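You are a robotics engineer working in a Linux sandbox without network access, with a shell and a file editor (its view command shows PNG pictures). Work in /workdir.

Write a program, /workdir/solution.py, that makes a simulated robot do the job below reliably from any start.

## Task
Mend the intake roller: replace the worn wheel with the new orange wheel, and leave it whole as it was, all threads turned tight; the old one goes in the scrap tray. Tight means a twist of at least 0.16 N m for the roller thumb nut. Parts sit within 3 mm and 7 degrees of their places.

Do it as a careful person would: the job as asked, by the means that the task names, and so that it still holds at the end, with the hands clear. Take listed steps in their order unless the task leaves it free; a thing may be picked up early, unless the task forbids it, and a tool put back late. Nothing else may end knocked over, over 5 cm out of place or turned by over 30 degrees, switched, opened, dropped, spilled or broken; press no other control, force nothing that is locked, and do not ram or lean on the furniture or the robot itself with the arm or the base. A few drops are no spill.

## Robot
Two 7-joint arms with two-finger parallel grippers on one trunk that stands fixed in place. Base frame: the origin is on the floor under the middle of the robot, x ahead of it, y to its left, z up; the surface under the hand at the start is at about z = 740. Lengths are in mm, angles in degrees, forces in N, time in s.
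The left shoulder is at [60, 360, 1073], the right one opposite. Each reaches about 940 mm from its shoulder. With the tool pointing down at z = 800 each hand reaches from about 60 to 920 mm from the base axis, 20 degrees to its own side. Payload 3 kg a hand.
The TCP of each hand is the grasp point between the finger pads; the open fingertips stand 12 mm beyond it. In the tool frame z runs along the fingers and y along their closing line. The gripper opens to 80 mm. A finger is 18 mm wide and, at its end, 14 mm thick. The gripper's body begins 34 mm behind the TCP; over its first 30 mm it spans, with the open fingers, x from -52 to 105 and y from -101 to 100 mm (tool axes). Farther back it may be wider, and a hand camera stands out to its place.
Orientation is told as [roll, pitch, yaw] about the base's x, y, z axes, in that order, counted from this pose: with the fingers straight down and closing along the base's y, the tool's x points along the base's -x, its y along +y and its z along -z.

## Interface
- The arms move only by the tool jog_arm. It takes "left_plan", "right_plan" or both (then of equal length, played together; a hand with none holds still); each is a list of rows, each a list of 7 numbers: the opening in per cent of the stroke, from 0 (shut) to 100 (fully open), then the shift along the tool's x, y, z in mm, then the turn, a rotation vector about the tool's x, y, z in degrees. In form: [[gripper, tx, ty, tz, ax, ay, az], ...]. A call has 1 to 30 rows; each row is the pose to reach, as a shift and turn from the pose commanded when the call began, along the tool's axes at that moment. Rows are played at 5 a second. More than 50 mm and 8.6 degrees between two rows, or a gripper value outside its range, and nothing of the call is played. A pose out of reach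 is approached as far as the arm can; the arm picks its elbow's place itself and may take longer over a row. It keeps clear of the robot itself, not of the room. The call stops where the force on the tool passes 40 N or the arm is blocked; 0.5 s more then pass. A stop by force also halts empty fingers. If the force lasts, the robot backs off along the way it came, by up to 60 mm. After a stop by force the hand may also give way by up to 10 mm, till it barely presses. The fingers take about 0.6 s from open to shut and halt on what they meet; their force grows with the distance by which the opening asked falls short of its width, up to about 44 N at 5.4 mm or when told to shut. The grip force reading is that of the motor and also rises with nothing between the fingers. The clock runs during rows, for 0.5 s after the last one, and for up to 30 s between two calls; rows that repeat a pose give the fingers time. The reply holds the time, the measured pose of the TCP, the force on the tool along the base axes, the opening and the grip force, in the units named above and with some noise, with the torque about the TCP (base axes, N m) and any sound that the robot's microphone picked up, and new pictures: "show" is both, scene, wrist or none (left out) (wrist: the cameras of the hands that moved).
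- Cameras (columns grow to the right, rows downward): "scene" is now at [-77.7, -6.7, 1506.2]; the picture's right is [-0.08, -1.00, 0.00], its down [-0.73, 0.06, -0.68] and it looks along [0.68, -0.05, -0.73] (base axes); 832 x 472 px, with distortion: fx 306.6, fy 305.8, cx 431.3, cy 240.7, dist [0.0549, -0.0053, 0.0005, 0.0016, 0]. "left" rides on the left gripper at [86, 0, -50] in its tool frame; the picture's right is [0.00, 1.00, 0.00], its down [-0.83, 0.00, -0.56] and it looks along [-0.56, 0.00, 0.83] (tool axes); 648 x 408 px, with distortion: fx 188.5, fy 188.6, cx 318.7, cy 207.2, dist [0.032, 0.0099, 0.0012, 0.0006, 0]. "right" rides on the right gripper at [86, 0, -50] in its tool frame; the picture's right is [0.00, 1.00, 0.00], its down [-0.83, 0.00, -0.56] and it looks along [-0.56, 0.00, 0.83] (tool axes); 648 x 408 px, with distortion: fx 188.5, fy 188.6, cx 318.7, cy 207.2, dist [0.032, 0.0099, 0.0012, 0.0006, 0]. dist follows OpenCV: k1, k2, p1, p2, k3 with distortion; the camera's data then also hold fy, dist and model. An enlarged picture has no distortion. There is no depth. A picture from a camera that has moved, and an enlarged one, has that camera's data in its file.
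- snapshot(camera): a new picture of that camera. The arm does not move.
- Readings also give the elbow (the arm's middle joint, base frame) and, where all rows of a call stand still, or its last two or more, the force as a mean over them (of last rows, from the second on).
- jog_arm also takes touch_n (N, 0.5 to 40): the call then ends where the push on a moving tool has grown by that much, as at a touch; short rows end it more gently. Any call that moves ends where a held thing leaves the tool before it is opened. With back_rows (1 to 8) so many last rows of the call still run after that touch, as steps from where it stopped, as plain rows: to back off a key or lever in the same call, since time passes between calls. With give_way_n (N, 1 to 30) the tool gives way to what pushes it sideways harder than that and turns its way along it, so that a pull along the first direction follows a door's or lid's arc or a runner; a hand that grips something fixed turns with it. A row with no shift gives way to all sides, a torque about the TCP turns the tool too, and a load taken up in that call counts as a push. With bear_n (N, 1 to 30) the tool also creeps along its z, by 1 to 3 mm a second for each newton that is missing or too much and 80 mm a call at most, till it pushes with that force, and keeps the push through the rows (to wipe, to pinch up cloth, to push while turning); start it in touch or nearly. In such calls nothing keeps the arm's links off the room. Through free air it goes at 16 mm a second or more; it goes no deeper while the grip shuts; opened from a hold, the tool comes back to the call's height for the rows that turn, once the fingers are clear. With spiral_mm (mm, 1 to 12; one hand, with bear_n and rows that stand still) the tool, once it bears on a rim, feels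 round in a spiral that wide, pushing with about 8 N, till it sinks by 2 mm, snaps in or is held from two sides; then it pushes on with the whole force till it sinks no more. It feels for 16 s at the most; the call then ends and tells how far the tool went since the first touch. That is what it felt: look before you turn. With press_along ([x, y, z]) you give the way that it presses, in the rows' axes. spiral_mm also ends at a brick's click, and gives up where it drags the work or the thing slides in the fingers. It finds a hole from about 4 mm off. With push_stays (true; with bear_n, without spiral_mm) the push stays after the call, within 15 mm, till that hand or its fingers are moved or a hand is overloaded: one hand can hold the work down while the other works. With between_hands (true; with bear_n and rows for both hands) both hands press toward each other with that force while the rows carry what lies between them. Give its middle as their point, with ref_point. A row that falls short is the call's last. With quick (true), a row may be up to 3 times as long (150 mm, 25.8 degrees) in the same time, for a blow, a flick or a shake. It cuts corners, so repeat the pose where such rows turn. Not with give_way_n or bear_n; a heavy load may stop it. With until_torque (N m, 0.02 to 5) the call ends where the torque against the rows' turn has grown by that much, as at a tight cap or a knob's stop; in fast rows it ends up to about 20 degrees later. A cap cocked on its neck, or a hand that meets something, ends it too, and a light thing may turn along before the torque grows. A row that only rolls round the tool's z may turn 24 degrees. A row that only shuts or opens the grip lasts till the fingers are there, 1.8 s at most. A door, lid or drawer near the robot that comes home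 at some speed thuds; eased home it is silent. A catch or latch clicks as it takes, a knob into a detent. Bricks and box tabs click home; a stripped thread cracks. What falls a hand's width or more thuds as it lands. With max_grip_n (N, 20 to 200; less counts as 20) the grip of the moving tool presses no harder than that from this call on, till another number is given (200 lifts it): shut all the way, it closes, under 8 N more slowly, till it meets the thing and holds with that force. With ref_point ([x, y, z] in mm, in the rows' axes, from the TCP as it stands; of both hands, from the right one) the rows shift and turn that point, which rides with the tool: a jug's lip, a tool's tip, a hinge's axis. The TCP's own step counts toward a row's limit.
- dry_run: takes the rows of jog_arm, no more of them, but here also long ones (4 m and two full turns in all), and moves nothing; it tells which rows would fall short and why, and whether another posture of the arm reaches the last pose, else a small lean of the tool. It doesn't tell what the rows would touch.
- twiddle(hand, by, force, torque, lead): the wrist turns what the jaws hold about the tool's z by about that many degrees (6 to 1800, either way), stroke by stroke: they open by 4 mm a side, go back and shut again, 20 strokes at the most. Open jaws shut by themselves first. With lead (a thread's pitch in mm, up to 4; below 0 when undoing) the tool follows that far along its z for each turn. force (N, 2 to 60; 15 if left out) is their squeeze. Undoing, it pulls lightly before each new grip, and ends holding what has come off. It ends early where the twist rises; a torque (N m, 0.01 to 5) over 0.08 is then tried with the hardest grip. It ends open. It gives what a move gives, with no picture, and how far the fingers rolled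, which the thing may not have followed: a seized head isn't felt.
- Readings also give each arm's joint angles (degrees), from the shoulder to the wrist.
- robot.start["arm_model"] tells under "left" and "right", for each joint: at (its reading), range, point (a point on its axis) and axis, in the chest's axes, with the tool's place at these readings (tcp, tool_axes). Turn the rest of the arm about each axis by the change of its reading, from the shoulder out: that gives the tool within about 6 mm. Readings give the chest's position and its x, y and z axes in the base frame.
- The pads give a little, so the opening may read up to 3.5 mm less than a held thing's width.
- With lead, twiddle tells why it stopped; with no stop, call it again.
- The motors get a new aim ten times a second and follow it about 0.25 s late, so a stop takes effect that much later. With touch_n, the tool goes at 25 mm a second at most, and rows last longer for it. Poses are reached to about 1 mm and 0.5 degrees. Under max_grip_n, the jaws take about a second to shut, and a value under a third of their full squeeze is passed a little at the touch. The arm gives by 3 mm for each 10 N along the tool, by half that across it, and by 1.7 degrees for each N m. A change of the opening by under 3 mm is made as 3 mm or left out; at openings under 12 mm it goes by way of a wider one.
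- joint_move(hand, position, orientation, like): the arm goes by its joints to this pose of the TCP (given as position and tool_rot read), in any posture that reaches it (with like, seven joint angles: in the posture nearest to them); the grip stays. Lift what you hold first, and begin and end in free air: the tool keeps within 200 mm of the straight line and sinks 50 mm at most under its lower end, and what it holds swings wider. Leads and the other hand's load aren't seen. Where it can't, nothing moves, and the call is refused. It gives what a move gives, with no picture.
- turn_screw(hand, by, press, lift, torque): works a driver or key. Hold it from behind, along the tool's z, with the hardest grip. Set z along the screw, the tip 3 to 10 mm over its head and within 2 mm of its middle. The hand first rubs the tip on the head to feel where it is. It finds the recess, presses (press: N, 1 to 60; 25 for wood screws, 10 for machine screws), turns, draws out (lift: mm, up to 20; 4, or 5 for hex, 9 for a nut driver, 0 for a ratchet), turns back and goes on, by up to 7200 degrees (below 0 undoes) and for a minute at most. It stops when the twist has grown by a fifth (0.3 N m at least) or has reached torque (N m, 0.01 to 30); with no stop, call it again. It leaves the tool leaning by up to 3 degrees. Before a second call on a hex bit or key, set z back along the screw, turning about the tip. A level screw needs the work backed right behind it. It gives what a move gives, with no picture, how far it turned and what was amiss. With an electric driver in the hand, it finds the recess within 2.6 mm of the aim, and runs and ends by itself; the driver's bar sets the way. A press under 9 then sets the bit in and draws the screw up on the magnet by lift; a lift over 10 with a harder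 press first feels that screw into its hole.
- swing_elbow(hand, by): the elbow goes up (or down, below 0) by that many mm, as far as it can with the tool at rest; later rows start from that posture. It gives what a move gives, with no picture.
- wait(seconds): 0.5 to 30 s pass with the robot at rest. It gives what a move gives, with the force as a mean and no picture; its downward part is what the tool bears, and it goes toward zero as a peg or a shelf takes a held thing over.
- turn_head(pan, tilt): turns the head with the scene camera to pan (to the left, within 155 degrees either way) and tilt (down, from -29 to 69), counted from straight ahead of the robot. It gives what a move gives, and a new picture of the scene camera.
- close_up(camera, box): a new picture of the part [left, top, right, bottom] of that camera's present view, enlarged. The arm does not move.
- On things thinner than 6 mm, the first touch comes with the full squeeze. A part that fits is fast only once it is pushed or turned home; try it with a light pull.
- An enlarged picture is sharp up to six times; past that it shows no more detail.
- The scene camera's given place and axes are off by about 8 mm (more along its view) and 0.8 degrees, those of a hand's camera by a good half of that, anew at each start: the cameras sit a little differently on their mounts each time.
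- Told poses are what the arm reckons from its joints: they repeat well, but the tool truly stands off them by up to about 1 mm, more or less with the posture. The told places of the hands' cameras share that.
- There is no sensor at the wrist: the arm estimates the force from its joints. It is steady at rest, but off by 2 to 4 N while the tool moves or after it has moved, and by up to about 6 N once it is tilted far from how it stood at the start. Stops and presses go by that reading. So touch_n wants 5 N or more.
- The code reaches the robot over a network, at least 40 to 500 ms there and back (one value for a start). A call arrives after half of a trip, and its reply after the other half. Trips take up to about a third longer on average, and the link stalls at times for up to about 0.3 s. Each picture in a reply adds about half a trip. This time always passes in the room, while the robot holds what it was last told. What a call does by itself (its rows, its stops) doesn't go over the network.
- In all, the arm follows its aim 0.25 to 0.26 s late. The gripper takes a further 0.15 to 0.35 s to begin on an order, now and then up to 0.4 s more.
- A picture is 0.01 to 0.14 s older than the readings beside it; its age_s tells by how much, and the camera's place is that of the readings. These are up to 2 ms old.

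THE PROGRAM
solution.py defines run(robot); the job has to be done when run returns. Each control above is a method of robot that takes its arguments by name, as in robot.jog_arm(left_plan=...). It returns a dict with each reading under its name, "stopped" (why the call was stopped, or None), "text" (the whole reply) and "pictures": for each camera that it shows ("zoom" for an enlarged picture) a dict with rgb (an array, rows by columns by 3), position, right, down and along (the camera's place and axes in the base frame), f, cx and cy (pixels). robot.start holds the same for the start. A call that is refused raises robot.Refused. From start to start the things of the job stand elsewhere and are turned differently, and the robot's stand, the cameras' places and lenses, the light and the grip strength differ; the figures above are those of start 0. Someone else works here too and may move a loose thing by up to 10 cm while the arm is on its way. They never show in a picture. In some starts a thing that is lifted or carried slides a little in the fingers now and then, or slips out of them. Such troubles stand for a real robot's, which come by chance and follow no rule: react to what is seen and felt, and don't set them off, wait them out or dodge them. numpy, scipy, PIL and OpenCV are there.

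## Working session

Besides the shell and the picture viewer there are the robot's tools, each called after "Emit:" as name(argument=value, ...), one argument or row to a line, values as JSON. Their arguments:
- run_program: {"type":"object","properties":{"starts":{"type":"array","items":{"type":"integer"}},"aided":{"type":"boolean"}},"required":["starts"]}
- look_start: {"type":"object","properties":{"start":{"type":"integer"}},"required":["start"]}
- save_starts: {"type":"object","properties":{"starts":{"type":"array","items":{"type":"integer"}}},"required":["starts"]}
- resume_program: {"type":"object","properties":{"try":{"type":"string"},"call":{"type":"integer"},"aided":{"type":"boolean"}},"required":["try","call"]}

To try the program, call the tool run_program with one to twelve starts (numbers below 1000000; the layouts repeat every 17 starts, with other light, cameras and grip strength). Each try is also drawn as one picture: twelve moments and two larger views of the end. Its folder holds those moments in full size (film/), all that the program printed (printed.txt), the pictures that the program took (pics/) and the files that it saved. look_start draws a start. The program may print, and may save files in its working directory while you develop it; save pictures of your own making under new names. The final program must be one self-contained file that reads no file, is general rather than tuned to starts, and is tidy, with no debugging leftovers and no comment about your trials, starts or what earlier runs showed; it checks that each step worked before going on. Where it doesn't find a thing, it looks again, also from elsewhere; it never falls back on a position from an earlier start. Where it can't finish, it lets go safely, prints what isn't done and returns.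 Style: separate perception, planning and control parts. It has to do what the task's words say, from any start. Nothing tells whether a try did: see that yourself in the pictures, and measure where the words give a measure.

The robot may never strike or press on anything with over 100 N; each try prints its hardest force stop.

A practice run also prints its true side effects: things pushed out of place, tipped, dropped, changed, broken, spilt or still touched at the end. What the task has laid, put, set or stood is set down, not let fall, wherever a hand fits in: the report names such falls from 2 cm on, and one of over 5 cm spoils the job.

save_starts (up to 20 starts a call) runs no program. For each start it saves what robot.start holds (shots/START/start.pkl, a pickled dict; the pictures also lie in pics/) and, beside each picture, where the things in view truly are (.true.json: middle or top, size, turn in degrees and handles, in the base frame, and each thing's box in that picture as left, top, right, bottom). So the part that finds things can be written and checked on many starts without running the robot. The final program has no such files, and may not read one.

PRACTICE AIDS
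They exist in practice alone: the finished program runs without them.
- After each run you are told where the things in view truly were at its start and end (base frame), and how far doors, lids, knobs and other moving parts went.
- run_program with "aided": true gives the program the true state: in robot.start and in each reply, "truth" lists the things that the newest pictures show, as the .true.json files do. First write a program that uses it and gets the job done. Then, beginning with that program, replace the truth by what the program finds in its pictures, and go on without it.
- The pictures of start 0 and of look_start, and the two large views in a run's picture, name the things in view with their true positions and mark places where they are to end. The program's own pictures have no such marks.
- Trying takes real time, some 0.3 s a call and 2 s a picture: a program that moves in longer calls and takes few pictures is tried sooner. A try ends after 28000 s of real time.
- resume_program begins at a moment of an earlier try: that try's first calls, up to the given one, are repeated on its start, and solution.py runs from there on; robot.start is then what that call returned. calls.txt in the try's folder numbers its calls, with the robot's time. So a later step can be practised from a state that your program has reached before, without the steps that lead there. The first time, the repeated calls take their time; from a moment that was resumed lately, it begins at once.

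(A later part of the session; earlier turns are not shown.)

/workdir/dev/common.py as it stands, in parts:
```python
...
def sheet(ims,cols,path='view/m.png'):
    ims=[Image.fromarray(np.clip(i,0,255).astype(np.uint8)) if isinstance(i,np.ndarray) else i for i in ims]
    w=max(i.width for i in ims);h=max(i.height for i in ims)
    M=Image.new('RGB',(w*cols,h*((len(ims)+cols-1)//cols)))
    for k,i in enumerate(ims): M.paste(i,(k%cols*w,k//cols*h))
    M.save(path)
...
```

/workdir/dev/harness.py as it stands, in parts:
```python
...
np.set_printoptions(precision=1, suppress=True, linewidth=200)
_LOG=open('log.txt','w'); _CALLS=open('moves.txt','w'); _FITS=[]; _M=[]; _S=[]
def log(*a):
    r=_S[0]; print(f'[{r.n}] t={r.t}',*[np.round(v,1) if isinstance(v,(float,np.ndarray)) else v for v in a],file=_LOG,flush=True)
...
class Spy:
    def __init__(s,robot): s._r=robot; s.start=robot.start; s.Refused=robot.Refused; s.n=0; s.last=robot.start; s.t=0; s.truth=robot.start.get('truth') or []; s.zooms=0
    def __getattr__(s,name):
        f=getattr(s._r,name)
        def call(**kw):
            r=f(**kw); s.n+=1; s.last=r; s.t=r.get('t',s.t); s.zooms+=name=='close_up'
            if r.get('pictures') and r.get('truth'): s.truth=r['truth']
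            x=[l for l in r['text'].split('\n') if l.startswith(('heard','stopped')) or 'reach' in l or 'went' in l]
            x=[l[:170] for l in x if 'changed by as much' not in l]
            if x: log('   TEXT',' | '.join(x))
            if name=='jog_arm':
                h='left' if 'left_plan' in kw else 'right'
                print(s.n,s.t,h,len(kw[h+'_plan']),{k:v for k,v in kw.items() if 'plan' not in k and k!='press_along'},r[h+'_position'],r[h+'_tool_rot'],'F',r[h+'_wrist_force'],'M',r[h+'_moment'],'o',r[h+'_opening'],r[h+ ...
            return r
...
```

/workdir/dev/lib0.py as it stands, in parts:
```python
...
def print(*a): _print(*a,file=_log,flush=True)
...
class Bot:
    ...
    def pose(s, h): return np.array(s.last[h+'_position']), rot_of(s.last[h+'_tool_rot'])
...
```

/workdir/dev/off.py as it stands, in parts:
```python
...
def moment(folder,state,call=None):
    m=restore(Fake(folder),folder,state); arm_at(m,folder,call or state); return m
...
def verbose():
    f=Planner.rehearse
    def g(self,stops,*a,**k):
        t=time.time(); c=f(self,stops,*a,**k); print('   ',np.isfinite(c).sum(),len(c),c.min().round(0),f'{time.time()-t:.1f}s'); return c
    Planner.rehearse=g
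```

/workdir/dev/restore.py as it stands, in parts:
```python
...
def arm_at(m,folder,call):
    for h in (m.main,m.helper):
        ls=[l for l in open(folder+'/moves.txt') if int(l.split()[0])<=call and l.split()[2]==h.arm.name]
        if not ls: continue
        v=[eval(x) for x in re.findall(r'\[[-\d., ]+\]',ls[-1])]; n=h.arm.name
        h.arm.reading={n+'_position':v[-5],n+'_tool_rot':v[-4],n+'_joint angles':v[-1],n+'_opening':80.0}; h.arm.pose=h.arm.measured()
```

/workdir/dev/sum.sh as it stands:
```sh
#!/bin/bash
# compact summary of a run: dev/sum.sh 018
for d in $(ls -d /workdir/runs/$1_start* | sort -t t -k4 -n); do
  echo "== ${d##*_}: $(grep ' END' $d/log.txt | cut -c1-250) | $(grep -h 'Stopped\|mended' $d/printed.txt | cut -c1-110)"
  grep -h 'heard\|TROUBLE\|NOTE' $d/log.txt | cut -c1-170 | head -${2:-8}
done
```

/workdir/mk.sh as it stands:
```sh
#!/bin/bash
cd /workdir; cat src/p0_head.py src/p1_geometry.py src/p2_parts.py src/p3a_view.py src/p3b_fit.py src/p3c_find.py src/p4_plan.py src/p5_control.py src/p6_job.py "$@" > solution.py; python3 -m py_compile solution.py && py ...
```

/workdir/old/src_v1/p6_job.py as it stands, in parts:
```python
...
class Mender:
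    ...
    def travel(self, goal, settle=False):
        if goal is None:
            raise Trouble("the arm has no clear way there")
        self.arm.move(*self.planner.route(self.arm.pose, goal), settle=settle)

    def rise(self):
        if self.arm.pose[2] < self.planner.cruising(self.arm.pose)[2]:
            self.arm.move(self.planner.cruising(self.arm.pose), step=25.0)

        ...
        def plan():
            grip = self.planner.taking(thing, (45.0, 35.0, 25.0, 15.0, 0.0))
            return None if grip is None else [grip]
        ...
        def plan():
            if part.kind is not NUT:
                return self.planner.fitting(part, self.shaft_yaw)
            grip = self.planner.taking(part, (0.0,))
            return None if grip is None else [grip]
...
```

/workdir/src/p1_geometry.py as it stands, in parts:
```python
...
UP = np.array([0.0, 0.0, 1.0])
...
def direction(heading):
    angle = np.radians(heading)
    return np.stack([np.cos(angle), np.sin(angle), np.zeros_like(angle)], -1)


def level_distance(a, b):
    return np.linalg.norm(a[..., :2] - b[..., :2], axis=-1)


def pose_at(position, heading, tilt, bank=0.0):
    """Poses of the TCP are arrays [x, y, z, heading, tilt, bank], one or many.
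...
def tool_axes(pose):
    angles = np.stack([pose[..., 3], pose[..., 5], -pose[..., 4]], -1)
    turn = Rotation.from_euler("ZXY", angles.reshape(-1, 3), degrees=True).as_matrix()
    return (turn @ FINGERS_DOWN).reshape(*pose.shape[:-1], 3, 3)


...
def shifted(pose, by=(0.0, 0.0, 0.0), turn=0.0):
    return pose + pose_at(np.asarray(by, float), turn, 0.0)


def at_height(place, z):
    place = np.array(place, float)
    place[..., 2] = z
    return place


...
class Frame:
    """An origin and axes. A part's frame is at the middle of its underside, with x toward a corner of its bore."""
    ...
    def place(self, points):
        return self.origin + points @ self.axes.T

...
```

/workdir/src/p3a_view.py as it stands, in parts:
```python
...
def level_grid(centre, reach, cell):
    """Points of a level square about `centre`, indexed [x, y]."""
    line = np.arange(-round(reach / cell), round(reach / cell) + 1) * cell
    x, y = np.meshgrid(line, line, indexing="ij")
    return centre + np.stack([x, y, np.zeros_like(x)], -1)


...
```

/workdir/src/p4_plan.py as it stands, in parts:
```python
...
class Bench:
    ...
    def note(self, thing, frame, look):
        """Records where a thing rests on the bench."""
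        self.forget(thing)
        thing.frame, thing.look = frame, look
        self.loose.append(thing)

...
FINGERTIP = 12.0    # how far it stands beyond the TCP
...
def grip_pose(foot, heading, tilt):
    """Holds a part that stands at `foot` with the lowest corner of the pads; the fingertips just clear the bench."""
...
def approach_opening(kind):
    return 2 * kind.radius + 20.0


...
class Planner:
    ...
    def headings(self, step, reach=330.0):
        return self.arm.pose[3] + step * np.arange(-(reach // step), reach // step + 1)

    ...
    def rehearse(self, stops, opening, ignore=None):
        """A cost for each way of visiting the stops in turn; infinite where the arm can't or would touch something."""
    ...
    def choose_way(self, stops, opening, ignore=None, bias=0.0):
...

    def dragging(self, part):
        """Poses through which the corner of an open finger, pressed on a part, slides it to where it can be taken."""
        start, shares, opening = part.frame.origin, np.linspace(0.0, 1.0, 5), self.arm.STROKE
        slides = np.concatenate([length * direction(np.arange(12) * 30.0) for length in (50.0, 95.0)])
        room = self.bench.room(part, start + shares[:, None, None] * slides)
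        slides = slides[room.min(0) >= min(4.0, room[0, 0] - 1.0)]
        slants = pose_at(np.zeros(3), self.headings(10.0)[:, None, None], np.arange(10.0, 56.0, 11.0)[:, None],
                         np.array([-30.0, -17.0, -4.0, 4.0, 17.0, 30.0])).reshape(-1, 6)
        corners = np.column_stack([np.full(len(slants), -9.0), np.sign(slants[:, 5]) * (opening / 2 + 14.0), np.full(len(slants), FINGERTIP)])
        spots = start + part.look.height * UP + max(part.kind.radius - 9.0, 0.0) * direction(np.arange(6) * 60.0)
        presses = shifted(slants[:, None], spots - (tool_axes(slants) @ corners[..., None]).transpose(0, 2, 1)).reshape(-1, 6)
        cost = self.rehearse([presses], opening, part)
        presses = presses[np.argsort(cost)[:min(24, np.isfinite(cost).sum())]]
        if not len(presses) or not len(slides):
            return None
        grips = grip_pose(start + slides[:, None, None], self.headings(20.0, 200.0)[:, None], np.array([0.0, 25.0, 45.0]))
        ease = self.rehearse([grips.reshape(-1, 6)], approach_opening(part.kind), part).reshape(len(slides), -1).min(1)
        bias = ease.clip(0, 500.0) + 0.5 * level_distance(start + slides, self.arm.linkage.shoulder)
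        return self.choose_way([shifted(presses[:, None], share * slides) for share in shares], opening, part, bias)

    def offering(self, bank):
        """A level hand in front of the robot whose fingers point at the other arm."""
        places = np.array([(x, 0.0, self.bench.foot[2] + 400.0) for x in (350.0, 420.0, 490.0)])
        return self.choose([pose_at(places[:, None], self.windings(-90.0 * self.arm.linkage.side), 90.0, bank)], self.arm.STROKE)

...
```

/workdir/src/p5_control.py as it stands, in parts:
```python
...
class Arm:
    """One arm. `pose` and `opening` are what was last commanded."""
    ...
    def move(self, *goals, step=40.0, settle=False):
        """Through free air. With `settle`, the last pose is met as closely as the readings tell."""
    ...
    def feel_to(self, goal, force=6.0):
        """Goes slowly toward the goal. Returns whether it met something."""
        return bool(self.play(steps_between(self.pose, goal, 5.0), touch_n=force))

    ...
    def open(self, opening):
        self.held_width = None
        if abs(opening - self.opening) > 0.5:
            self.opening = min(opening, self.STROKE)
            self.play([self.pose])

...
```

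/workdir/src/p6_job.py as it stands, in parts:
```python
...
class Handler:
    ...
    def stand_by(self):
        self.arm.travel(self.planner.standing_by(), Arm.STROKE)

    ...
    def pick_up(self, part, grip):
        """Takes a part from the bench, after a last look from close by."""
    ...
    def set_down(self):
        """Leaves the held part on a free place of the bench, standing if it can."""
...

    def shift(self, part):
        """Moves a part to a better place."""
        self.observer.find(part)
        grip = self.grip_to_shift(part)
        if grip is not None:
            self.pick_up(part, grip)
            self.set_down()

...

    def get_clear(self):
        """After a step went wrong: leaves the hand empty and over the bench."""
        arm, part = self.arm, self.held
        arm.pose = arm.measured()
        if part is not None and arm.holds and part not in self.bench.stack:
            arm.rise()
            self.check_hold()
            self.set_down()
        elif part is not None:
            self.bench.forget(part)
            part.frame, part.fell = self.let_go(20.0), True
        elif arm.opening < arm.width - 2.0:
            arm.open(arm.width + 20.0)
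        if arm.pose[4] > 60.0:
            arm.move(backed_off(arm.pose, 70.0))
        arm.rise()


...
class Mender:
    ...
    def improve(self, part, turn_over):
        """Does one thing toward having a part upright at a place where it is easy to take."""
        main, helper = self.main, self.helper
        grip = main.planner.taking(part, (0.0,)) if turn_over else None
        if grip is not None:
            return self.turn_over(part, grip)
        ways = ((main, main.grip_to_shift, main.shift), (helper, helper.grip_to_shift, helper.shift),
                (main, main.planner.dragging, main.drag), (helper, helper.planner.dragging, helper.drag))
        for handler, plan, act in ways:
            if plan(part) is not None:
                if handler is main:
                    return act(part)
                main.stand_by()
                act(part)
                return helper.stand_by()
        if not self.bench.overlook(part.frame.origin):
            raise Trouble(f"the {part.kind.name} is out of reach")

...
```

```bash
cd /workdir && python3 - <<'E'
p='src/p4_plan.py'; s=open(p).read()
a=s.index("    def dragging(self, part):"); b=s.index("    def offering(self")
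s=s[:a]+'''    def pressing(self, part, count=24):
        """The best poses in which the corner of an open finger lies on top of a part."""
        slants = pose_at(np.zeros(3), self.headings(10.0)[:, None, None], np.arange(10.0, 56.0, 11.0)[:, None],
                         np.array([-30.0, -17.0, -4.0, 4.0, 17.0, 30.0])).reshape(-1, 6)
        corners = [-9.0, 0.0, FINGERTIP] + np.sign(slants[:, 5:]) * [0.0, self.arm.STROKE / 2 + 14.0, 0.0]
        spots = part.frame.place(part.look.height * UP + max(part.kind.radius - 9.0, 0.0) * direction(np.arange(6) * 60.0))
        presses = shifted(slants[:, None], spots - corners[:, None] @ tool_axes(slants).transpose(0, 2, 1)).reshape(-1, 6)
        cost = self.rehearse([presses], self.arm.STROKE, part)
        return presses[np.argsort(cost)[:min(count, np.isfinite(cost).sum())]]

    def dragging(self, part):
        """Poses through which a finger slides a part to where it can be taken, or at least nearer."""
        start, shares = part.frame.origin, np.linspace(0.0, 1.0, 5)
        slides = level_grid(np.zeros(3), 100.0, 20.0).reshape(-1, 3)
        room = self.bench.room(part, start + shares[:, None, None] * slides)
        slides = slides[(room.min(0) >= min(4.0, room[0, 0] - 1.0)) & (np.linalg.norm(slides, axis=1) > 30.0)]
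        presses = self.pressing(part)
        if not len(presses) or not len(slides):
            return None
        grips = grip_pose(start + slides[:, None, None], self.headings(15.0)[:, None], np.array([15.0, 30.0, 45.0]))
        ease = self.rehearse([grips.reshape(-1, 6)], approach_opening(part.kind), part).reshape(len(slides), -1).min(1)
        bias = ease.clip(0, 500.0) + 0.5 * level_distance(start + slides, self.arm.linkage.shoulder)
        return self.choose_way([shifted(presses[:, None], share * slides) for share in shares], self.arm.STROKE, part, bias)

'''+s[b:]
open(p,'w').write(s)
p='src/p6_job.py'; s=open(p).read()
a=s.index("    def shift(self, part):"); b=s.index("    def get_clear(self):")
s=s[:a]+'''    def shift(self, part, grip):
        """Moves a part to a better place."""
        self.pick_up(part, grip)
        self.set_down()

    def drag(self, part, way):
        """Slides a part out of a place where the fingers can't close on it."""
        arm = self.arm
        arm.travel(shifted(way[0], 30.0 * UP), Arm.STROKE, settle=True)
        if arm.feel_to(shifted(way[0], -8.0 * UP)):
            arm.move(at_height(way[-1], arm.pose[2]), step=6.0)
            self.bench.note(part, Frame(part.frame.origin + way[-1][:3] - way[0][:3], part.frame.axes), part.look)
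        arm.rise()

'''+s[b:]
s=s.replace('''            if plan(part) is not None:
                if handler is main:
                    return act(part)
                main.stand_by()
                act(part)
                return helper.stand_by()
''','''            way = plan(part)
            if way is not None and handler is main:
                return act(part, way)
            if way is not None:
                main.stand_by()
                act(part, way)
                return helper.stand_by()
''')
open(p,'w').write(s)
E
python3 - <<'E'
exec(open('/workdir/dev/off.py').read()); verbose()
for fo,st,calls in (('runs/027_start9',216,(219,216,233)),('runs/026_start8',198,(201,))):
 m=moment(fo,st); part=m.new_wheel
 for call in calls:
  arm_at(m,fo,call); w=m.main.planner.dragging(part); print(w and (w[0],w[-1]-w[0]))
E
```

```text
    22 12060 127.0 1.7s
    7 6210 162.0 0.6s
    40 1012 184.0 1.3s
(array([889.4,  83.2, 782.8, 306.3,  43. ,  17. ]), array([-20.,  60.,   0.,   0.,   0.,   0.]))
    33 12060 131.0 2.1s
    25 6210 160.0 0.7s
    64 1104 183.0 3.2s
(array([882.4,  97.3, 771.4, -33.5,  32. ,   4. ]), array([-40.,  60.,   0.,   0.,   0.,   0.]))
    34 12060 150.0 4.5s
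    26 6210 162.0 1.5s
    90 1104 175.0 3.2s
(array([859.7, 106.4, 770.9,  -3.7,  21. ,   4. ]), array([ 20., 100.,   0.,   0.,   0.,   0.]))
    71 12060 21.0 7.7s
    267 10125 8.0 4.8s
    555 1800 21.0 5.5s
(array([ 867.5, -181. ,  772.6,  387.6,   32. ,   -4. ]), array([ -20., -100.,    0.,    0.,    0.,    0.]))
```

```bash
cd /workdir && python3 - <<'E'
p='dev/harness.py'; s=open(p).read()
s=s.replace("            r=f(**kw); s.n+=1;","""            if name=='jog_arm' and _CFG.get('drops') and _M:
                h='left' if 'left_plan' in kw else 'right'; H=[x for x in (_M[0].main,_M[0].helper) if x.arm.name==h][0]; rows=kw[h+'_plan']
                if H.arm.holds and H.held is not None and len(kw)==1 and len(rows)>=4 and sys._getframe(2).f_code.co_name=='move' and H is _M[0].main and H.arm.pose[4]<60 and s.dropped<_CFG['drops'] and H.held.kind.name in _CFG.get('kinds',[H.held.kind.name]) and s.rng.random()<_CFG['p']:
                    s.dropped+=1; k=s.rng.integers(1,len(rows)+1); rows=[list(x) for x in rows[:k]]
                    f(**{h+'_plan':rows}); s.n+=1
                    f(**{h+'_plan':[[min(100,(2*H.held.kind.radius+6)/0.8),0,0,0,0,0,0]]}); s.n+=1
                    r=dict(f(**{h+'_plan':[[0,0,0,0,0,0,0]]})); s.n+=1; r['stopped']='the held thing left the tool'; s.t=r['t']
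                    log('NOTE DROP',H.held.kind.name,np.array(r[h+'_position'])-H.bench.foot); return r
            r=f(**kw); s.n+=1;""")
s=s.replace("s.zooms=0\n","s.zooms=0; s.dropped=0; s.rng=np.random.default_rng(int(abs(sum(robot.start['left_position'])*1000+robot.start['pictures']['scene']['position'][0]*77))+_CFG.get('seed',0)) if 'pictures' in robot.start and 'scene' in robot.start['pictures'] else np.random.default_rng(_CFG.get('seed',0))\n")
s=s.replace("_LOG=open(","_CFG=eval(open('/workdir/dev/cfg.txt').read())\n_LOG=open(")
open(p,'w').write(s)
E
echo "dict(drops=3,p=0.09,seed=1)" > dev/cfg.txt; ./mk.sh dev/harness.py
```

```text
(no output)
```

Emit:
run_program(
  starts=[0,5,6,11,12,13],
  aided=true,
)

```text
start 0: the program ran to its end; ended at 845 s after 560 calls; force stops 0; side effects: none; picture: runs/028_start0/film.png
truly, at the start (base frame, mm): roller pulley middle [505.0, -30.0, 787.0], turned -90.0 degrees; green wheel middle [505.0, -30.0, 826.0], turned -90.0 degrees; orange wheel middle [581.0, -73.0, 746.0], turned -171.0 degrees; roller spacer middle [505.0, -30.0, 882.0], turned -90.0 degrees; green wheel middle [505.0, -30.0, 901.0], turned -90.0 degrees; roller spacer middle [505.0, -30.0, 920.0], turned -90.0 degrees; roller bearing middle [505.0, -30.0, 937.0], turned -90.0 degrees; roller thumb nut middle [505.0, -30.0, 950.0], turned -90.0 degrees; worn wheel middle [505.0, -30.0, 864.0], turned -90.0 degrees; rol scrap top [583.0, 95.0, 744.0], turned -88.0 degrees; relay middle [559.0, -360.0, 765.0], turned 0.0 degrees; orange breaker middle [503.0, -360.0, 764.0], turned 0.0 degrees; orange breaker middle [463.0, -360.0, 764.0], turned 0.0 degrees; green breaker middle [423.0, -360.0, 764.0], turned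 0.0 degrees; breaker holder middle [455.0, -360.0, 749.0], turned 0.0 degrees; power hub leaflet middle [744.0, -560.0, 873.0], turned -90.0 degrees
truly, at the end (base frame, mm): roller pulley middle [505.0, -30.0, 787.0], turned -90.0 degrees; green wheel middle [505.0, -30.0, 826.0], turned -90.0 degrees; orange wheel middle [505.0, -30.0, 863.0], turned 150.0 degrees; green wheel middle [505.0, -30.0, 901.0], turned -90.0 degrees; roller spacer middle [387.0, -165.0, 752.0], turned -97.0 degrees; roller bearing middle [385.0, -31.0, 745.0], turned -89.0 degrees; roller thumb nut middle [415.0, 61.0, 747.0], turned 9.0 degrees; worn wheel middle [582.0, 94.0, 750.0], turned -51.0 degrees; rol scrap top [585.0, 92.0, 744.0], turned -88.0 degrees; retaining bar middle [395.0, -560.0, 745.0], turned -90.0 degrees; retaining bar middle [340.0, -560.0, 745.0], turned -90.0 degrees; red terminal cap middle [365.0, -435.0, 750.0], turned -90.0 degrees; yellow breaker middle [383.0, -360.0, 764.0], turned 0.0 degrees; green breaker middle [423.0, -360.0, 764.0], turned 1.0 degrees; orange breaker middle [343.0, -360.0, 764.0], turned 0.0 degrees; orange breaker middle [463.0, -360.0, 764.0], turned 0.0 degrees
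truly, parts that move: green spares carton right side turns from 90 (shut) to 0 (open) degrees: 0 at the start, 0 to 0 on the way, 0 at the end; green spares carton right front ear turns from 90 (shut) to 0 (open) degrees: -0 at the start, -0 to -0 on the way, -0 at the end; green spares carton right back ear turns from 90 (shut) to 0 (open) degrees: 0 at the start, 0 to 0 on the way, 0 at the end; green spares carton right lid wing turns from 90 (shut) to 0 (open) degrees: 0 at the start, 0 to 0 on the way, 0 at the end
Stopped: the spacer has moved. Not done: put on the spacer; put on the bearing; screw the thumb nut on tight; see that the worn wheel is still in the tray.

start 5: the program ran to its end; ended at 615 s after 409 calls; force stops 0; side effects: none; picture: runs/028_start5/film.png
truly, at the start (base frame, mm): roller pulley middle [555.0, -80.0, 787.0], turned -90.0 degrees; green wheel middle [555.0, -80.0, 826.0], turned -90.0 degrees; orange wheel middle [519.0, -229.0, 746.0], turned -177.0 degrees; green wheel middle [555.0, -80.0, 901.0], turned -90.0 degrees; roller spacer middle [555.0, -80.0, 920.0], turned -90.0 degrees; roller bearing middle [555.0, -80.0, 937.0], turned -90.0 degrees; roller thumb nut middle [555.0, -80.0, 950.0], turned -90.0 degrees; worn wheel middle [555.0, -80.0, 864.0], turned -90.0 degrees; rol scrap top [673.0, -29.0, 744.0], turned -17.0 degrees; orange breaker middle [553.0, -410.0, 764.0], turned 0.0 degrees; orange breaker middle [513.0, -410.0, 764.0], turned 0.0 degrees; relay middle [609.0, -410.0, 765.0], turned 0.0 degrees; green breaker middle [473.0, -410.0, 764.0], turned 0.0 degrees; yellow breaker middle [433.0, -410.0, 764.0], turned 0.0 degrees; breaker holder middle [505.0, -410.0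, 749.0], turned 0.0 degrees; orange breaker middle [393.0, -410.0, 764.0], turned 0.0 degrees
truly, at the end (base frame, mm): roller pulley middle [555.0, -80.0, 787.0], turned -90.0 degrees; green wheel middle [555.0, -80.0, 826.0], turned -90.0 degrees; orange wheel middle [555.0, -80.0, 863.0], turned 150.0 degrees; green wheel middle [555.0, -80.0, 901.0], turned -90.0 degrees; roller spacer middle [555.0, -80.0, 920.0], turned -91.0 degrees; roller bearing middle [555.0, -80.0, 937.0], turned -150.0 degrees; roller thumb nut middle [555.0, -80.0, 950.0], turned -8.0 degrees; worn wheel middle [675.0, -30.0, 750.0], turned 120.0 degrees; rol scrap top [672.0, -27.0, 744.0], turned -17.0 degrees; scrap tray middle [672.0, -27.0, 754.0], turned -17.0 degrees; roller leaflet middle [903.0, -40.0, 873.0], turned -96.0 degrees; fuse pack middle [555.0, 225.0, 749.0], turned -4.0 degrees; shim tin middle [445.0, 225.0, 749.0], turned -102.0 degrees; green spares carton right lid wing middle [664.0, 317.0, 741.0], turned to 0.0 degrees (shut 90.0, open 0.0); green spares carton right back ear middle [583.0, 307.0, 741.0], turned to 0.0 degrees (shut 90.0, open 0.0); relay middle [609.0, -410.0, 765.0], turned 0.0 degrees
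truly, parts that move: green spares carton right side turns from 90 (shut) to 0 (open) degrees: 0 at the start, 0 to 0 on the way, 0 at the end; green spares carton right front ear turns from 90 (shut) to 0 (open) degrees: -0 at the start, -0 to -0 on the way, -0 at the end; green spares carton right back ear turns from 90 (shut) to 0 (open) degrees: 0 at the start, 0 to 0 on the way, 0 at the end; green spares carton right lid wing turns from 90 (shut) to 0 (open) degrees: 0 at the start, 0 to 0 on the way, 0 at the end
The roller is mended and the worn wheel is in the scrap tray.

start 6: the program ran to its end; ended at 1273 s after 678 calls; force stops 1, the hardest at 40 N; side effects: none; picture: runs/028_start6/film.png
truly, at the start (base frame, mm): roller pulley middle [605.0, -230.0, 787.0], turned -90.0 degrees; roller spacer middle [605.0, -230.0, 807.0], turned -90.0 degrees; green wheel middle [605.0, -230.0, 826.0], turned -90.0 degrees; roller spacer middle [605.0, -230.0, 845.0], turned -90.0 degrees; orange wheel middle [515.0, -289.0, 746.0], turned -83.0 degrees; roller spacer middle [605.0, -230.0, 882.0], turned -90.0 degrees; green wheel middle [605.0, -230.0, 901.0], turned -90.0 degrees; roller spacer middle [605.0, -230.0, 920.0], turned -90.0 degrees; roller bearing middle [605.0, -230.0, 937.0], turned -90.0 degrees; roller thumb nut middle [605.0, -230.0, 950.0], turned -90.0 degrees; worn wheel middle [605.0, -230.0, 864.0], turned -90.0 degrees; rol scrap top [573.0, -86.0, 744.0], turned -56.0 degrees; fuse pack middle [605.0, 75.0, 749.0], turned -4.0 degrees; green spares carton right back ear middle [633.0, 157.0, 741.0], turned to 0.0 degrees (shut 90.0, open 0.0); green spares carton right side middle [550.0, 157.0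, 741.0], turned to 0.0 degrees (shut 90.0, open 0.0); shim tin middle [495.0, 75.0, 749.0], turned -102.0 degrees
truly, at the end (base frame, mm): roller pulley middle [605.0, -230.0, 787.0], turned -90.0 degrees; roller spacer middle [605.0, -230.0, 807.0], turned -90.0 degrees; green wheel middle [605.0, -230.0, 826.0], turned -90.0 degrees; roller spacer middle [605.0, -230.0, 845.0], turned -90.0 degrees; orange wheel middle [605.0, -230.0, 863.0], turned -90.0 degrees; roller spacer middle [605.0, -230.0, 882.0], turned -150.0 degrees; green wheel middle [605.0, -230.0, 901.0], turned -90.0 degrees; roller spacer middle [605.0, -230.0, 920.0], turned -90.0 degrees; roller bearing middle [605.0, -230.0, 937.0], turned -90.0 degrees; roller thumb nut middle [605.0, -230.0, 950.0], turned 174.0 degrees; worn wheel middle [574.0, -85.0, 750.0], turned -128.0 degrees; rol scrap top [574.0, -88.0, 744.0], turned -56.0 degrees; scrap tray middle [574.0, -88.0, 754.0], turned -56.0 degrees; fuse pack middle [605.0, 75.0, 749.0], turned -4.0 degrees; shim tin middle [495.0, 75.0, 749.0], turned -102.0 degrees; green spares carton right side middle [550.0, 157.0, 741.0], turned to 0.0 degrees (shut 90.0, open 0.0)
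truly, parts that move: green spares carton right back ear turns from 90 (shut) to 0 (open) degrees: 0 at the start, 0 to 0 on the way, 0 at the end; green spares carton right side turns from 90 (shut) to 0 (open) degrees: 0 at the start, 0 to 0 on the way, 0 at the end; green spares carton right front ear turns from 90 (shut) to 0 (open) degrees: -0 at the start, -0 to -0 on the way, -0 at the end
The roller is mended and the worn wheel is in the scrap tray.

start 11: the program ran to its end; ended at 1389 s after 1010 calls; force stops 0; side effects: hub leaflet was pushed out of place; picture: runs/028_start11/film.png
truly, at the start (base frame, mm): roller pulley middle [605.0, -30.0, 787.0], turned -90.0 degrees; green wheel middle [605.0, -30.0, 826.0], turned -90.0 degrees; orange wheel middle [542.0, -182.0, 746.0], turned 154.0 degrees; roller spacer middle [605.0, -30.0, 882.0], turned -90.0 degrees; green wheel middle [605.0, -30.0, 901.0], turned -90.0 degrees; roller spacer middle [605.0, -30.0, 920.0], turned -90.0 degrees; roller bearing middle [605.0, -30.0, 937.0], turned -90.0 degrees; roller thumb nut middle [605.0, -30.0, 950.0], turned -90.0 degrees; worn wheel middle [605.0, -30.0, 864.0], turned -90.0 degrees; rol scrap top [533.0, 106.0, 744.0], turned -88.0 degrees; shim tin middle [495.0, 275.0, 749.0], turned -102.0 degrees; scrap tray middle [533.0, 106.0, 754.0], turned -88.0 degrees; fuse pack middle [605.0, 275.0, 749.0], turned -4.0 degrees; green spares carton right front ear middle [465.0, 357.0, 741.0], turned to -0.0 degrees (shut 90.0, open 0.0); green spares carton right side middle [550.0, 357.0, 741.0], turned to 0.0 degrees (shut 90.0, open 0.0); green breaker middle [523.0, -360.0, 764.0], turned 0.0 degrees
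truly, at the end (base frame, mm): roller pulley middle [605.0, -30.0, 787.0], turned -90.0 degrees; green wheel middle [605.0, -30.0, 826.0], turned -90.0 degrees; orange wheel middle [605.0, -30.0, 863.0], turned 150.0 degrees; roller spacer middle [605.0, -30.0, 882.0], turned -150.0 degrees; green wheel middle [605.0, -30.0, 901.0], turned -90.0 degrees; roller spacer middle [605.0, -30.0, 920.0], turned -89.0 degrees; roller bearing middle [605.0, -30.0, 937.0], turned -90.0 degrees; roller thumb nut middle [605.0, -30.0, 950.0], turned -144.0 degrees; worn wheel middle [534.0, 105.0, 750.0], turned -90.0 degrees; rol scrap top [535.0, 104.0, 744.0], turned -87.0 degrees; scrap tray middle [535.0, 104.0, 754.0], turned -87.0 degrees; shim tin middle [495.0, 275.0, 749.0], turned -102.0 degrees; fuse pack middle [605.0, 275.0, 749.0], turned -4.0 degrees; green spares carton right side middle [550.0, 357.0, 741.0], turned to 0.0 degrees (shut 90.0, open 0.0); green spares carton right front ear middle [465.0, 357.0, 741.0], turned to -0.0 degrees (shut 90.0, open 0.0); green spares carton right back ear middle [633.0, 357.0, 741.0], turned to 0.0 degrees (shut 90.0, open 0.0)
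truly, parts that move: green spares carton right front ear turns from 90 (shut) to 0 (open) degrees: -0 at the start, -0 to -0 on the way, -0 at the end; green spares carton right side turns from 90 (shut) to 0 (open) degrees: 0 at the start, 0 to 0 on the way, 0 at the end; green spares carton right back ear turns from 90 (shut) to 0 (open) degrees: 0 at the start, 0 to 0 on the way, 0 at the end; green spares carton right lid wing turns from 90 (shut) to 0 (open) degrees: 0 at the start, 0 to 0 on the way, 0 at the end; green spares carton front wall turns from 90 (shut) to 0 (open) degrees: -0 at the start, -0 to -0 on the way, -0 at the end
The roller is mended and the worn wheel is in the scrap tray.

start 12: the program ran to its end; ended at 717 s after 418 calls; force stops 0; side effects: none; picture: runs/028_start12/film.png
truly, at the start (base frame, mm): roller pulley middle [605.0, -30.0, 787.0], turned -90.0 degrees; green wheel middle [605.0, -30.0, 826.0], turned -90.0 degrees; roller spacer middle [605.0, -30.0, 845.0], turned -90.0 degrees; orange wheel middle [508.0, -107.0, 746.0], turned -29.0 degrees; roller spacer middle [605.0, -30.0, 882.0], turned -90.0 degrees; green wheel middle [605.0, -30.0, 901.0], turned -90.0 degrees; roller spacer middle [605.0, -30.0, 920.0], turned -90.0 degrees; roller bearing middle [605.0, -30.0, 937.0], turned -90.0 degrees; roller thumb nut middle [605.0, -30.0, 950.0], turned -90.0 degrees; worn wheel middle [605.0, -30.0, 864.0], turned -90.0 degrees; rol scrap top [625.0, 156.0, 744.0], turned -70.0 degrees; yellow breaker middle [483.0, -360.0, 764.0], turned 0.0 degrees; orange breaker middle [443.0, -360.0, 764.0], turned 0.0 degrees; green breaker middle [523.0, -360.0, 764.0], turned 0.0 degrees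; orange breaker middle [563.0, -360.0, 764.0], turned 0.0 degrees; orange breaker middle [603.0, -360.0, 764.0], turned 0.0 degrees
truly, at the end (base frame, mm): roller pulley middle [605.0, -30.0, 787.0], turned -90.0 degrees; green wheel middle [605.0, -30.0, 826.0], turned -90.0 degrees; roller spacer middle [605.0, -30.0, 845.0], turned -90.0 degrees; orange wheel middle [605.0, -30.0, 863.0], turned -90.0 degrees; roller spacer middle [605.0, -30.0, 882.0], turned -90.0 degrees; green wheel middle [605.0, -30.0, 901.0], turned -90.0 degrees; roller spacer middle [605.0, -30.0, 920.0], turned -90.0 degrees; roller bearing middle [605.0, -30.0, 937.0], turned -89.0 degrees; roller thumb nut middle [605.0, -30.0, 950.0], turned -60.0 degrees; worn wheel middle [624.0, 157.0, 750.0], turned -90.0 degrees; rol scrap top [627.0, 154.0, 744.0], turned -70.0 degrees; scrap tray middle [627.0, 154.0, 754.0], turned -70.0 degrees; fuse pack middle [605.0, 275.0, 749.0], turned -4.0 degrees; shim tin middle [495.0, 275.0, 749.0], turned -102.0 degrees; green spares carton right back ear middle [633.0, 357.0, 741.0], turned to 0.0 degrees (shut 90.0, open 0.0); green spares carton right side middle [550.0, 357.0, 741.0], turned to 0.0 degrees (shut 90.0, open 0.0)
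truly, parts that move: green spares carton right side turns from 90 (shut) to 0 (open) degrees: 0 at the start, 0 to 0 on the way, 0 at the end; green spares carton right front ear turns from 90 (shut) to 0 (open) degrees: -0 at the start, -0 to -0 on the way, -0 at the end; green spares carton right back ear turns from 90 (shut) to 0 (open) degrees: 0 at the start, 0 to 0 on the way, 0 at the end
The roller is mended and the worn wheel is in the scrap tray.

start 13: the program ran to its end; ended at 952 s after 567 calls; force stops 0; side effects: none; picture: runs/028_start13/film.png
truly, at the start (base frame, mm): roller pulley middle [505.0, -30.0, 787.0], turned -90.0 degrees; green wheel middle [505.0, -30.0, 826.0], turned -90.0 degrees; orange wheel middle [524.0, -225.0, 746.0], turned -149.0 degrees; green wheel middle [505.0, -30.0, 901.0], turned -90.0 degrees; roller spacer middle [505.0, -30.0, 920.0], turned -90.0 degrees; roller bearing middle [505.0, -30.0, 937.0], turned -90.0 degrees; roller thumb nut middle [505.0, -30.0, 950.0], turned -90.0 degrees; worn wheel middle [505.0, -30.0, 864.0], turned -90.0 degrees; rol scrap top [549.0, 145.0, 744.0], turned -100.0 degrees; scrap tray middle [549.0, 145.0, 754.0], turned -100.0 degrees; fuse pack middle [505.0, 275.0, 749.0], turned -4.0 degrees; green spares carton right lid wing middle [614.0, 367.0, 741.0], turned to 0.0 degrees (shut 90.0, open 0.0)
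truly, at the end (base frame, mm): roller pulley middle [505.0, -30.0, 787.0], turned -90.0 degrees; green wheel middle [505.0, -30.0, 826.0], turned -90.0 degrees; orange wheel middle [505.0, -30.0, 863.0], turned 30.0 degrees; green wheel middle [505.0, -30.0, 901.0], turned 150.0 degrees; roller spacer middle [505.0, -30.0, 920.0], turned -150.0 degrees; roller bearing middle [505.0, -30.0, 937.0], turned -90.0 degrees; roller thumb nut middle [505.0, -30.0, 950.0], turned 78.0 degrees; worn wheel middle [548.0, 144.0, 750.0], turned -80.0 degrees; rol scrap top [550.0, 144.0, 744.0], turned -100.0 degrees; scrap tray middle [550.0, 144.0, 754.0], turned -100.0 degrees; fuse pack middle [505.0, 275.0, 749.0], turned -4.0 degrees; shim tin middle [395.0, 275.0, 749.0], turned -102.0 degrees; green spares carton right back ear middle [533.0, 357.0, 741.0], turned to 0.0 degrees (shut 90.0, open 0.0); green spares carton right lid wing middle [614.0, 367.0, 741.0], turned to 0.0 degrees (shut 90.0, open 0.0); green spares carton right side middle [450.0, 357.0, 741.0], turned to 0.0 degrees (shut 90.0, open 0.0); green spares carton right front ear middle [365.0, 357.0, 741.0], turned to -0.0 degrees (shut 90.0, open 0.0)
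truly, parts that move: green spares carton right lid wing turns from 90 (shut) to 0 (open) degrees: 0 at the start, 0 to 0 on the way, 0 at the end; green spares carton right side turns from 90 (shut) to 0 (open) degrees: 0 at the start, 0 to 0 on the way, 0 at the end; green spares carton right front ear turns from 90 (shut) to 0 (open) degrees: -0 at the start, -0 to -0 on the way, -0 at the end; green spares carton right back ear turns from 90 (shut) to 0 (open) degrees: 0 at the start, 0 to 0 on the way, 0 at the end
The roller is mended and the worn wheel is in the scrap tray.
```

```bash
cd /workdir; dev/sum.sh 028 22 | sed 's/ <- <module>.*//' | cut -c1-135
```

```text
== start0: [560] t=845.0 END | Stopped: the spacer has moved. Not done: put on the spacer; put on the bearing; screw the thumb nut on t
[239] t=369.5 NOTE DROP spacer [ -0.    0.8 255. ]
[239] t=369.5 TROUBLE the part slipped out of the hand play <- move <- travel <- bring_to_stud <- put_on
[291] t=451.9 NOTE DROP green wheel [-120.5 -121.2   40.3]
[291] t=451.9 TROUBLE the part slipped out of the hand play <- move <- rise <- pick_up <- fetch <- bring_to_stud <- put_on
[345] t=541.0 NOTE DROP spacer [ -6.7 -30.7 254.8]
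[345] t=541.0 TROUBLE the part slipped out of the hand play <- move <- travel <- bring_to_stud <- put_on
[364] t=571.3 NOTE shift right spacer
[380] t=597.9 NOTE shift right spacer
[400] t=642.6 TROUBLE the spacer has moved pick_up <- fetch <- bring_to_stud <- put_on
[421] t=664.5 NOTE overlook  False
[443] t=690.1 NOTE shift right spacer
[445] t=696.5 TROUBLE the spacer has moved pick_up <- shift <- improve <- fetch <- bring_to_stud <- put_on
[448] t=702.9 NOTE unwind  ()
[477] t=734.9 NOTE shift right spacer
[479] t=741.1 TROUBLE the spacer has moved pick_up <- shift <- improve <- fetch <- bring_to_stud <- put_on
[502] t=765.5 NOTE shift right spacer
[504] t=770.9 TROUBLE the spacer has moved pick_up <- shift <- improve <- fetch <- bring_to_stud <- put_on
[528] t=796.5 NOTE shift right spacer
[530] t=802.6 TROUBLE the spacer has moved pick_up <- shift <- improve <- fetch <- bring_to_stud <- put_on
[533] t=809.0 NOTE unwind  ()
[556] t=835.1 NOTE shift right spacer
[558] t=840.3 TROUBLE the spacer has moved pick_up <- shift <- improve <- fetch <- bring_to_stud <- put_on
== start11: [1010] t=1388.2 END | The roller is mended and the worn wheel is in the scrap tray.
[129] t=199.7 NOTE DROP bearing [ -1.    0.2 231.6]
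[129] t=199.7 TROUBLE the part slipped out of the hand play <- move <- rise <- lift_off_shaft <- take_off
[142] t=215.3 TROUBLE the part slipped out of the hand play <- move <- rise <- lift_off_shaft <- take_off
[173] t=262.8 NOTE DROP spacer [-150.5   29.4  116.7]
[173] t=262.8 TROUBLE the part slipped out of the hand play <- move <- travel <- lower <- set_down <- take_off
[414] t=610.6 NOTE overlook  False
[470] t=676.2 NOTE overlook  False
[470] t=676.2 TROUBLE the spacer is out of reach improve <- fetch <- bring_to_stud <- put_on
[527] t=741.5 NOTE overlook  False
[527] t=741.5 TROUBLE the spacer is out of reach improve <- fetch <- bring_to_stud <- put_on
[584] t=805.3 NOTE overlook  False
[584] t=805.3 TROUBLE the spacer is out of reach improve <- fetch <- bring_to_stud <- put_on
[586] t=816.2 NOTE unwind  ()
[643] t=886.9 NOTE overlook  False
[643] t=886.9 TROUBLE the spacer is out of reach improve <- fetch <- bring_to_stud <- put_on
[699] t=954.5 NOTE overlook  False
[699] t=954.5 TROUBLE the spacer is out of reach improve <- fetch <- bring_to_stud <- put_on
[785] t=1051.8 TROUBLE the spacer was not found find <- fetch <- bring_to_stud <- put_on
[787] t=1062.1 NOTE unwind  ()
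== start12: [418] t=715.7 END | The roller is mended and the worn wheel is in the scrap tray.
[185] t=309.7 NOTE DROP worn wheel [ -0.6   0.6 246.1]
[185] t=309.7 TROUBLE the part slipped out of the hand play <- move <- rise <- lift_off_shaft <- scrap
== start13: [567] t=950.7 END | The roller is mended and the worn wheel is in the scrap tray.
[172] t=270.1 NOTE DROP green wheel [ -0.9   0.2 180.1]
[172] t=270.1 TROUBLE the part slipped out of the hand play <- move <- rise <- lift_off_shaft <- take_off
[241] t=381.4 NOTE DROP orange wheel [  2.2 -24.8 255. ]
[241] t=381.4 TROUBLE the part slipped out of the hand play <- move <- travel <- bring_to_stud <- put_on
[260] t=411.1 NOTE turn_over  orange wheel
[269] t=432.1 NOTE DROP orange wheel [-12.3 -83.9 269. ]
[269] t=432.1 TROUBLE the part slipped out of the hand play <- move <- travel <- turn_over <- improve <- fetch <- bring_to_stud
[288] t=460.1 NOTE turn_over  orange wheel
[400] t=688.2 TROUBLE the green wheel does not go onto the shaft put_on
[402] t=690.7 TROUBLE the part slipped out of the hand play <- move <- rise <- get_clear <- recover
[415] t=705.9 NOTE slid 8.5 4.6
== start5: [409] t=614.8 END | The roller is mended and the worn wheel is in the scrap tray.
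[138] t=201.5 NOTE DROP spacer [ -0.5   0.6 236.7]
[138] t=201.5 TROUBLE the part slipped out of the hand play <- move <- rise <- lift_off_shaft <- take_off
[212] t=307.6 TROUBLE the orange wheel has moved pick_up <- fetch <- bring_to_stud <- put_on
== start6: [678] t=1272.8 END | The roller is mended and the worn wheel is in the scrap tray.
[216] t=309.2 NOTE grip missed 0.0 50.8
[216] t=309.2 TROUBLE the fingers missed the orange wheel grip <- take <- pick_up <- fetch <- bring_to_stud <- put_on
[273] t=402.6 NOTE DROP green wheel [-151.4  210.9  135.7]
[273] t=402.6 TROUBLE the part slipped out of the hand play <- move <- rise <- pick_up <- fetch <- bring_to_stud <- put_on
[375] t=565.0    TEXT heard: thud | stopped in row 6 (right hand): the held thing left the tool; the commanded pose is now the measured
[375] t=565.0 TROUBLE the part slipped out of the hand play <- move <- travel <- bring_to_stud <- screw_on
[396] t=592.3 NOTE drag right thumb nut
[410] t=629.0 NOTE drag right thumb nut
[420] t=661.8 NOTE drag right thumb nut
[434] t=696.4 NOTE drag right thumb nut
[444] t=727.0 NOTE drag right thumb nut
[458] t=763.2 NOTE drag right thumb nut
[469] t=793.3 NOTE drag right thumb nut
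[473] t=819.4 TROUBLE the thumb nut can't be brought into a good grip fetch <- bring_to_stud <- screw_on
[483] t=826.5 NOTE drag right thumb nut
[493] t=857.2 NOTE drag right thumb nut
[504] t=885.7 NOTE drag right thumb nut
[512] t=912.8 NOTE shift right thumb nut
[514] t=918.0 TROUBLE the thumb nut has moved pick_up <- shift <- improve <- fetch <- bring_to_stud <- screw_on
[517] t=924.5 NOTE unwind  ()
[521] t=929.2 NOTE shift right thumb nut
[526] t=941.1 TROUBLE the hand met something at the thumb nut take <- pick_up <- shift <- improve <- fetch <- bring_to_stud
```

```bash
cd /workdir && awk -F'[][]' '$2>=345 && $2<=447' runs/028_start0/log.txt | grep -v 'share 0\.[0-3]' | cut -c1-150 | sed 's/ t=[0-9.]* *//' | head -70
```

```text
[345]NOTE DROP spacer [ -6.7 -30.7 254.8]
[345]TROUBLE the part slipped out of the hand play <- move <- travel <- bring_to_stud <- put_on
[356]level spacer None
[359]identify spacer 1 [ 582.6 -259.6  741.4] yaw -78.0 lean 0.0 share 0.84 err [-0.4  0.4  0.7] tilt 90
[361]identify spacer 1 [ 583.1 -261.1  741. ] yaw -78.7 lean 0.0 share 0.93 err [ 0.1 -1.1  0.3] tilt 90
[364]identify spacer 1 [ 582.4 -260.5  741.6] yaw -78.2 lean 0.0 share 1.00 err [-0.6 -0.5  0.9] tilt 90
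[364]plan right taking 7/25 13.7
[364]NOTE shift right spacer
[364]pick right spacer [ 582.4 -260.5  754.8  101.8    0.     0. ]
[366]identify spacer 1 [ 582.5 -261.4  740.5] yaw -78.2 lean 0.0 share 0.93 err [-0.5 -1.4 -0.2] tilt 90
[368]felt False [ 0.8  0.2 -0. ]
[370]plan right <genexpr> 299/780 9.4
[372]felt True [ 0.4 -0.2  8.2]
[375]identify spacer 1 [ 536.1 -148.1  741. ] yaw -33.2 lean 0.0 share 0.93 err [ 0.1 -1.1  0.3] tilt 90
[377]identify spacer 1 [ 535.7 -148.3  741.1] yaw -33.2 lean 0.0 share 0.91 err [-0.3 -1.3  0.4] tilt 90
[380]identify spacer 1 [ 535.6 -147.7  741.7] yaw -33.0 lean 0.0 share 0.99 err [-0.4 -0.7  1. ] tilt 90
[380]plan right taking 7/25 5.2
[380]NOTE shift right spacer
[380]pick right spacer [ 534.2 -146.8  757.5  327.   -25.     0. ]
[383]identify spacer 1 [ 535.1 -147.2  740.9] yaw -33.3 lean 0.0 share 0.84 err [-0.9 -0.2  0.2] tilt 90
[385]felt False [0.1 0.1 0.3]
[387]plan right <genexpr> 186/660 17.8
[389]felt True [-0.1 -0.4  6.8]
[392]identify spacer 0 [ 406.1 -116.7  740.8] yaw 21.9 lean 0.0 share 0.98 err [-0.9 -0.7  1.3] tilt 180
[394]identify spacer 0 [ 405.9 -116.2  741.3] yaw 23.1 lean 0.0 share 1.00 err [-1.1 -0.2  1.8] tilt 180
[394]plan right fitting 40/357 57.5
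[398]identify spacer 0 [ 405.9 -116.7  744.8] yaw 22.9 lean 0.0 share 0.97 err [-1.1 -0.7  5.3] tilt 180
[398]plan right fitting 72/357 16.9
[398]pick right spacer [ 406.4 -117.7  757.7  117.3   45.     0. ]
[400]TROUBLE the spacer has moved pick_up <- fetch <- bring_to_stud <- put_on
[402]plan right fitting 73/357 17.1
[406]identify spacer 0 [720.3 136.8 740. ] yaw 20.2 lean 0.0 share 0.40 err [333.3 301.8   0.5] tilt 180
[414]identify spacer 1 [ 467.8 -452.   723.4] yaw 3.0 lean 0.0 share 0.45 err [  80.8 -287.   -18.3] tilt 180
[415]identify spacer 1 [ 580.1 -437.7  736.8] yaw -0.2 lean 0.0 share 0.41 err [ 193.1 -272.7   -4.9] tilt 180
[416]identify spacer 0 [724.6 133.6 737.4] yaw 20.1 lean 0.0 share 0.57 err [337.6 298.6  -2.1] tilt 180
[420]identify spacer 1 [ 473.  -436.2  741.5] yaw 0.5 lean 0.0 share 0.45 err [  86.  -271.2   -0.2] tilt 180
[421]identify spacer 0 [ 377.9 -670.3  752.7] yaw -10.3 lean 0.0 share 0.62 err [  -9.1 -505.3   13.2] tilt 180
[421]plan right fitting 0/357 inf
[421]plan right taking 0/330 inf
[421]plan left taking 0/330 inf
[421]plan right pressing 0/12060 inf
[421]plan left pressing 0/12060 inf
[421]NOTE overlook  False
[421]plan right fitting 0/357 inf
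[426]identify spacer 1 [ 462.6 -681.1  741.1] yaw -89.9 lean 0.0 share 0.44 err [  75.6 -516.1   -0.6] tilt 180
[427]identify spacer 1 [ 464.7 -606.9  733.8] yaw -89.9 lean 0.0 share 0.51 err [  77.7 -441.9   -7.9] tilt 180
[431]identify spacer 0 [ 366.9 -683.1  737.9] yaw -12.9 lean 0.0 share 0.40 err [ -20.1 -518.1   -1.6] tilt 180
[437]identify spacer 1 [ 470.5 -434.8  740. ] yaw 1.4 lean 0.0 share 0.41 err [  83.5 -269.8   -1.7] tilt 180
[438]identify spacer 1 [ 579.2 -434.4  740. ] yaw -0.6 lean 0.0 share 0.40 err [ 192.2 -269.4   -1.7] tilt 180
[439]identify spacer 1 [ 819.2 -212.2  743.5] yaw -78.5 lean 0.0 share 0.49 err [432.2 -47.2   1.8] tilt 180
[442]identify spacer 0 [ 378.2 -670.4  752.8] yaw -9.4 lean 0.0 share 0.59 err [  -8.8 -505.4   13.3] tilt 180
[442]identify spacer 1 [ 376.7 -671.7  752.9] yaw 52.0 lean 0.0 share 0.41 err [ -10.3 -506.7   11.2] tilt 180
[443]identify spacer 0 [ 378.1 -670.6  752.6] yaw -12.4 lean 0.0 share 0.61 err [  -8.9 -505.6   13.1] tilt 180
[443]identify spacer 1 [ 376.5 -672.2  752.4] yaw 51.3 lean 0.0 share 0.40 err [ -10.5 -507.2   10.7] tilt 180
[443]plan right fitting 0/357 inf
[443]plan right taking 2/330 95.2
[443]NOTE shift right spacer
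[443]pick right spacer [ 371.  -678.5  757.8  157.2   35.     0. ]
[445]TROUBLE the spacer has moved pick_up <- shift <- improve <- fetch <- bring_to_stud <- put_on
```

```bash
cd /workdir && awk -F'[][]' '$2>=399 && $2<=412' runs/028_start0/log.txt | grep -v 'spacer 1' | cut -c1-130; sed -n '399,404p' runs/028_start0/calls.txt | cut -c1-100; ls runs/028_start0/pics | wc -l; ls runs/028_start0/pics | grep png | sed -n '100,104p'; grep -c 'snapshot\|close_up' <(head -403 runs/028_start0/calls.txt)
```

```text
[400] t=642.6    identify spacer 0 [ 415.5 -117.6  741.1] yaw 28.0 lean 0.0 share 0.00 err [28.5 47.4  1.6] tilt 180
[400] t=642.6 TROUBLE the spacer has moved pick_up <- fetch <- bring_to_stud <- put_on
[402] t=646.6    plan right fitting 73/357 17.1
[405] t=648.5    identify spacer 0 [ 397.1 -126.4  741.1] yaw 28.0 lean 0.0 share 0.00 err [10.1 38.6  1.6] tilt 180
[406] t=648.5    identify spacer 0 [720.3 136.8 740. ] yaw 20.2 lean 0.0 share 0.40 err [333.3 301.8   0.5] tilt 180
[409] t=651.4    identify spacer 0 [ 396.3 -124.8  741.1] yaw -28.0 lean 0.0 share 0.00 err [ 9.3 40.2  1.6] tilt 180
[410] t=651.4    identify spacer 0 [722.6 138.5 737.7] yaw 17.5 lean 0.0 share 0.35 err [335.6 303.5  -1.8] tilt 180
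399 642.6 s jog_arm
400 642.7 s close_up
401 644.4 s jog_arm
402 646.6 s jog_arm
403 648.5 s jog_arm
404 648.6 s snapshot
440
426_zoom.png
429_zoom.png
438_zoom.png
441_zoom.png
444_right.png
103
```

```bash
cd /workdir && ls runs/028_start0/pics | grep png | grep '^4[01]' | head -8 | tr '\n' ' '; python3 - <<'E'
exec(open('/workdir/dev/common.py').read())
fs=[f for f in sorted(glob.glob('runs/028_start0/pics/40*right.png'))+sorted(glob.glob('runs/028_start0/pics/41*right.png'))][:2]
print(fs); sheet([Image.open(f).convert('RGB') for f in fs],2)
E
```

```text
400_zoom.png 403_right.png 404_zoom.png 406_zoom.png 408_right.png 409_zoom.png 411_zoom.png ['runs/028_start0/pics/403_right.png', 'runs/028_start0/pics/408_right.png']
```

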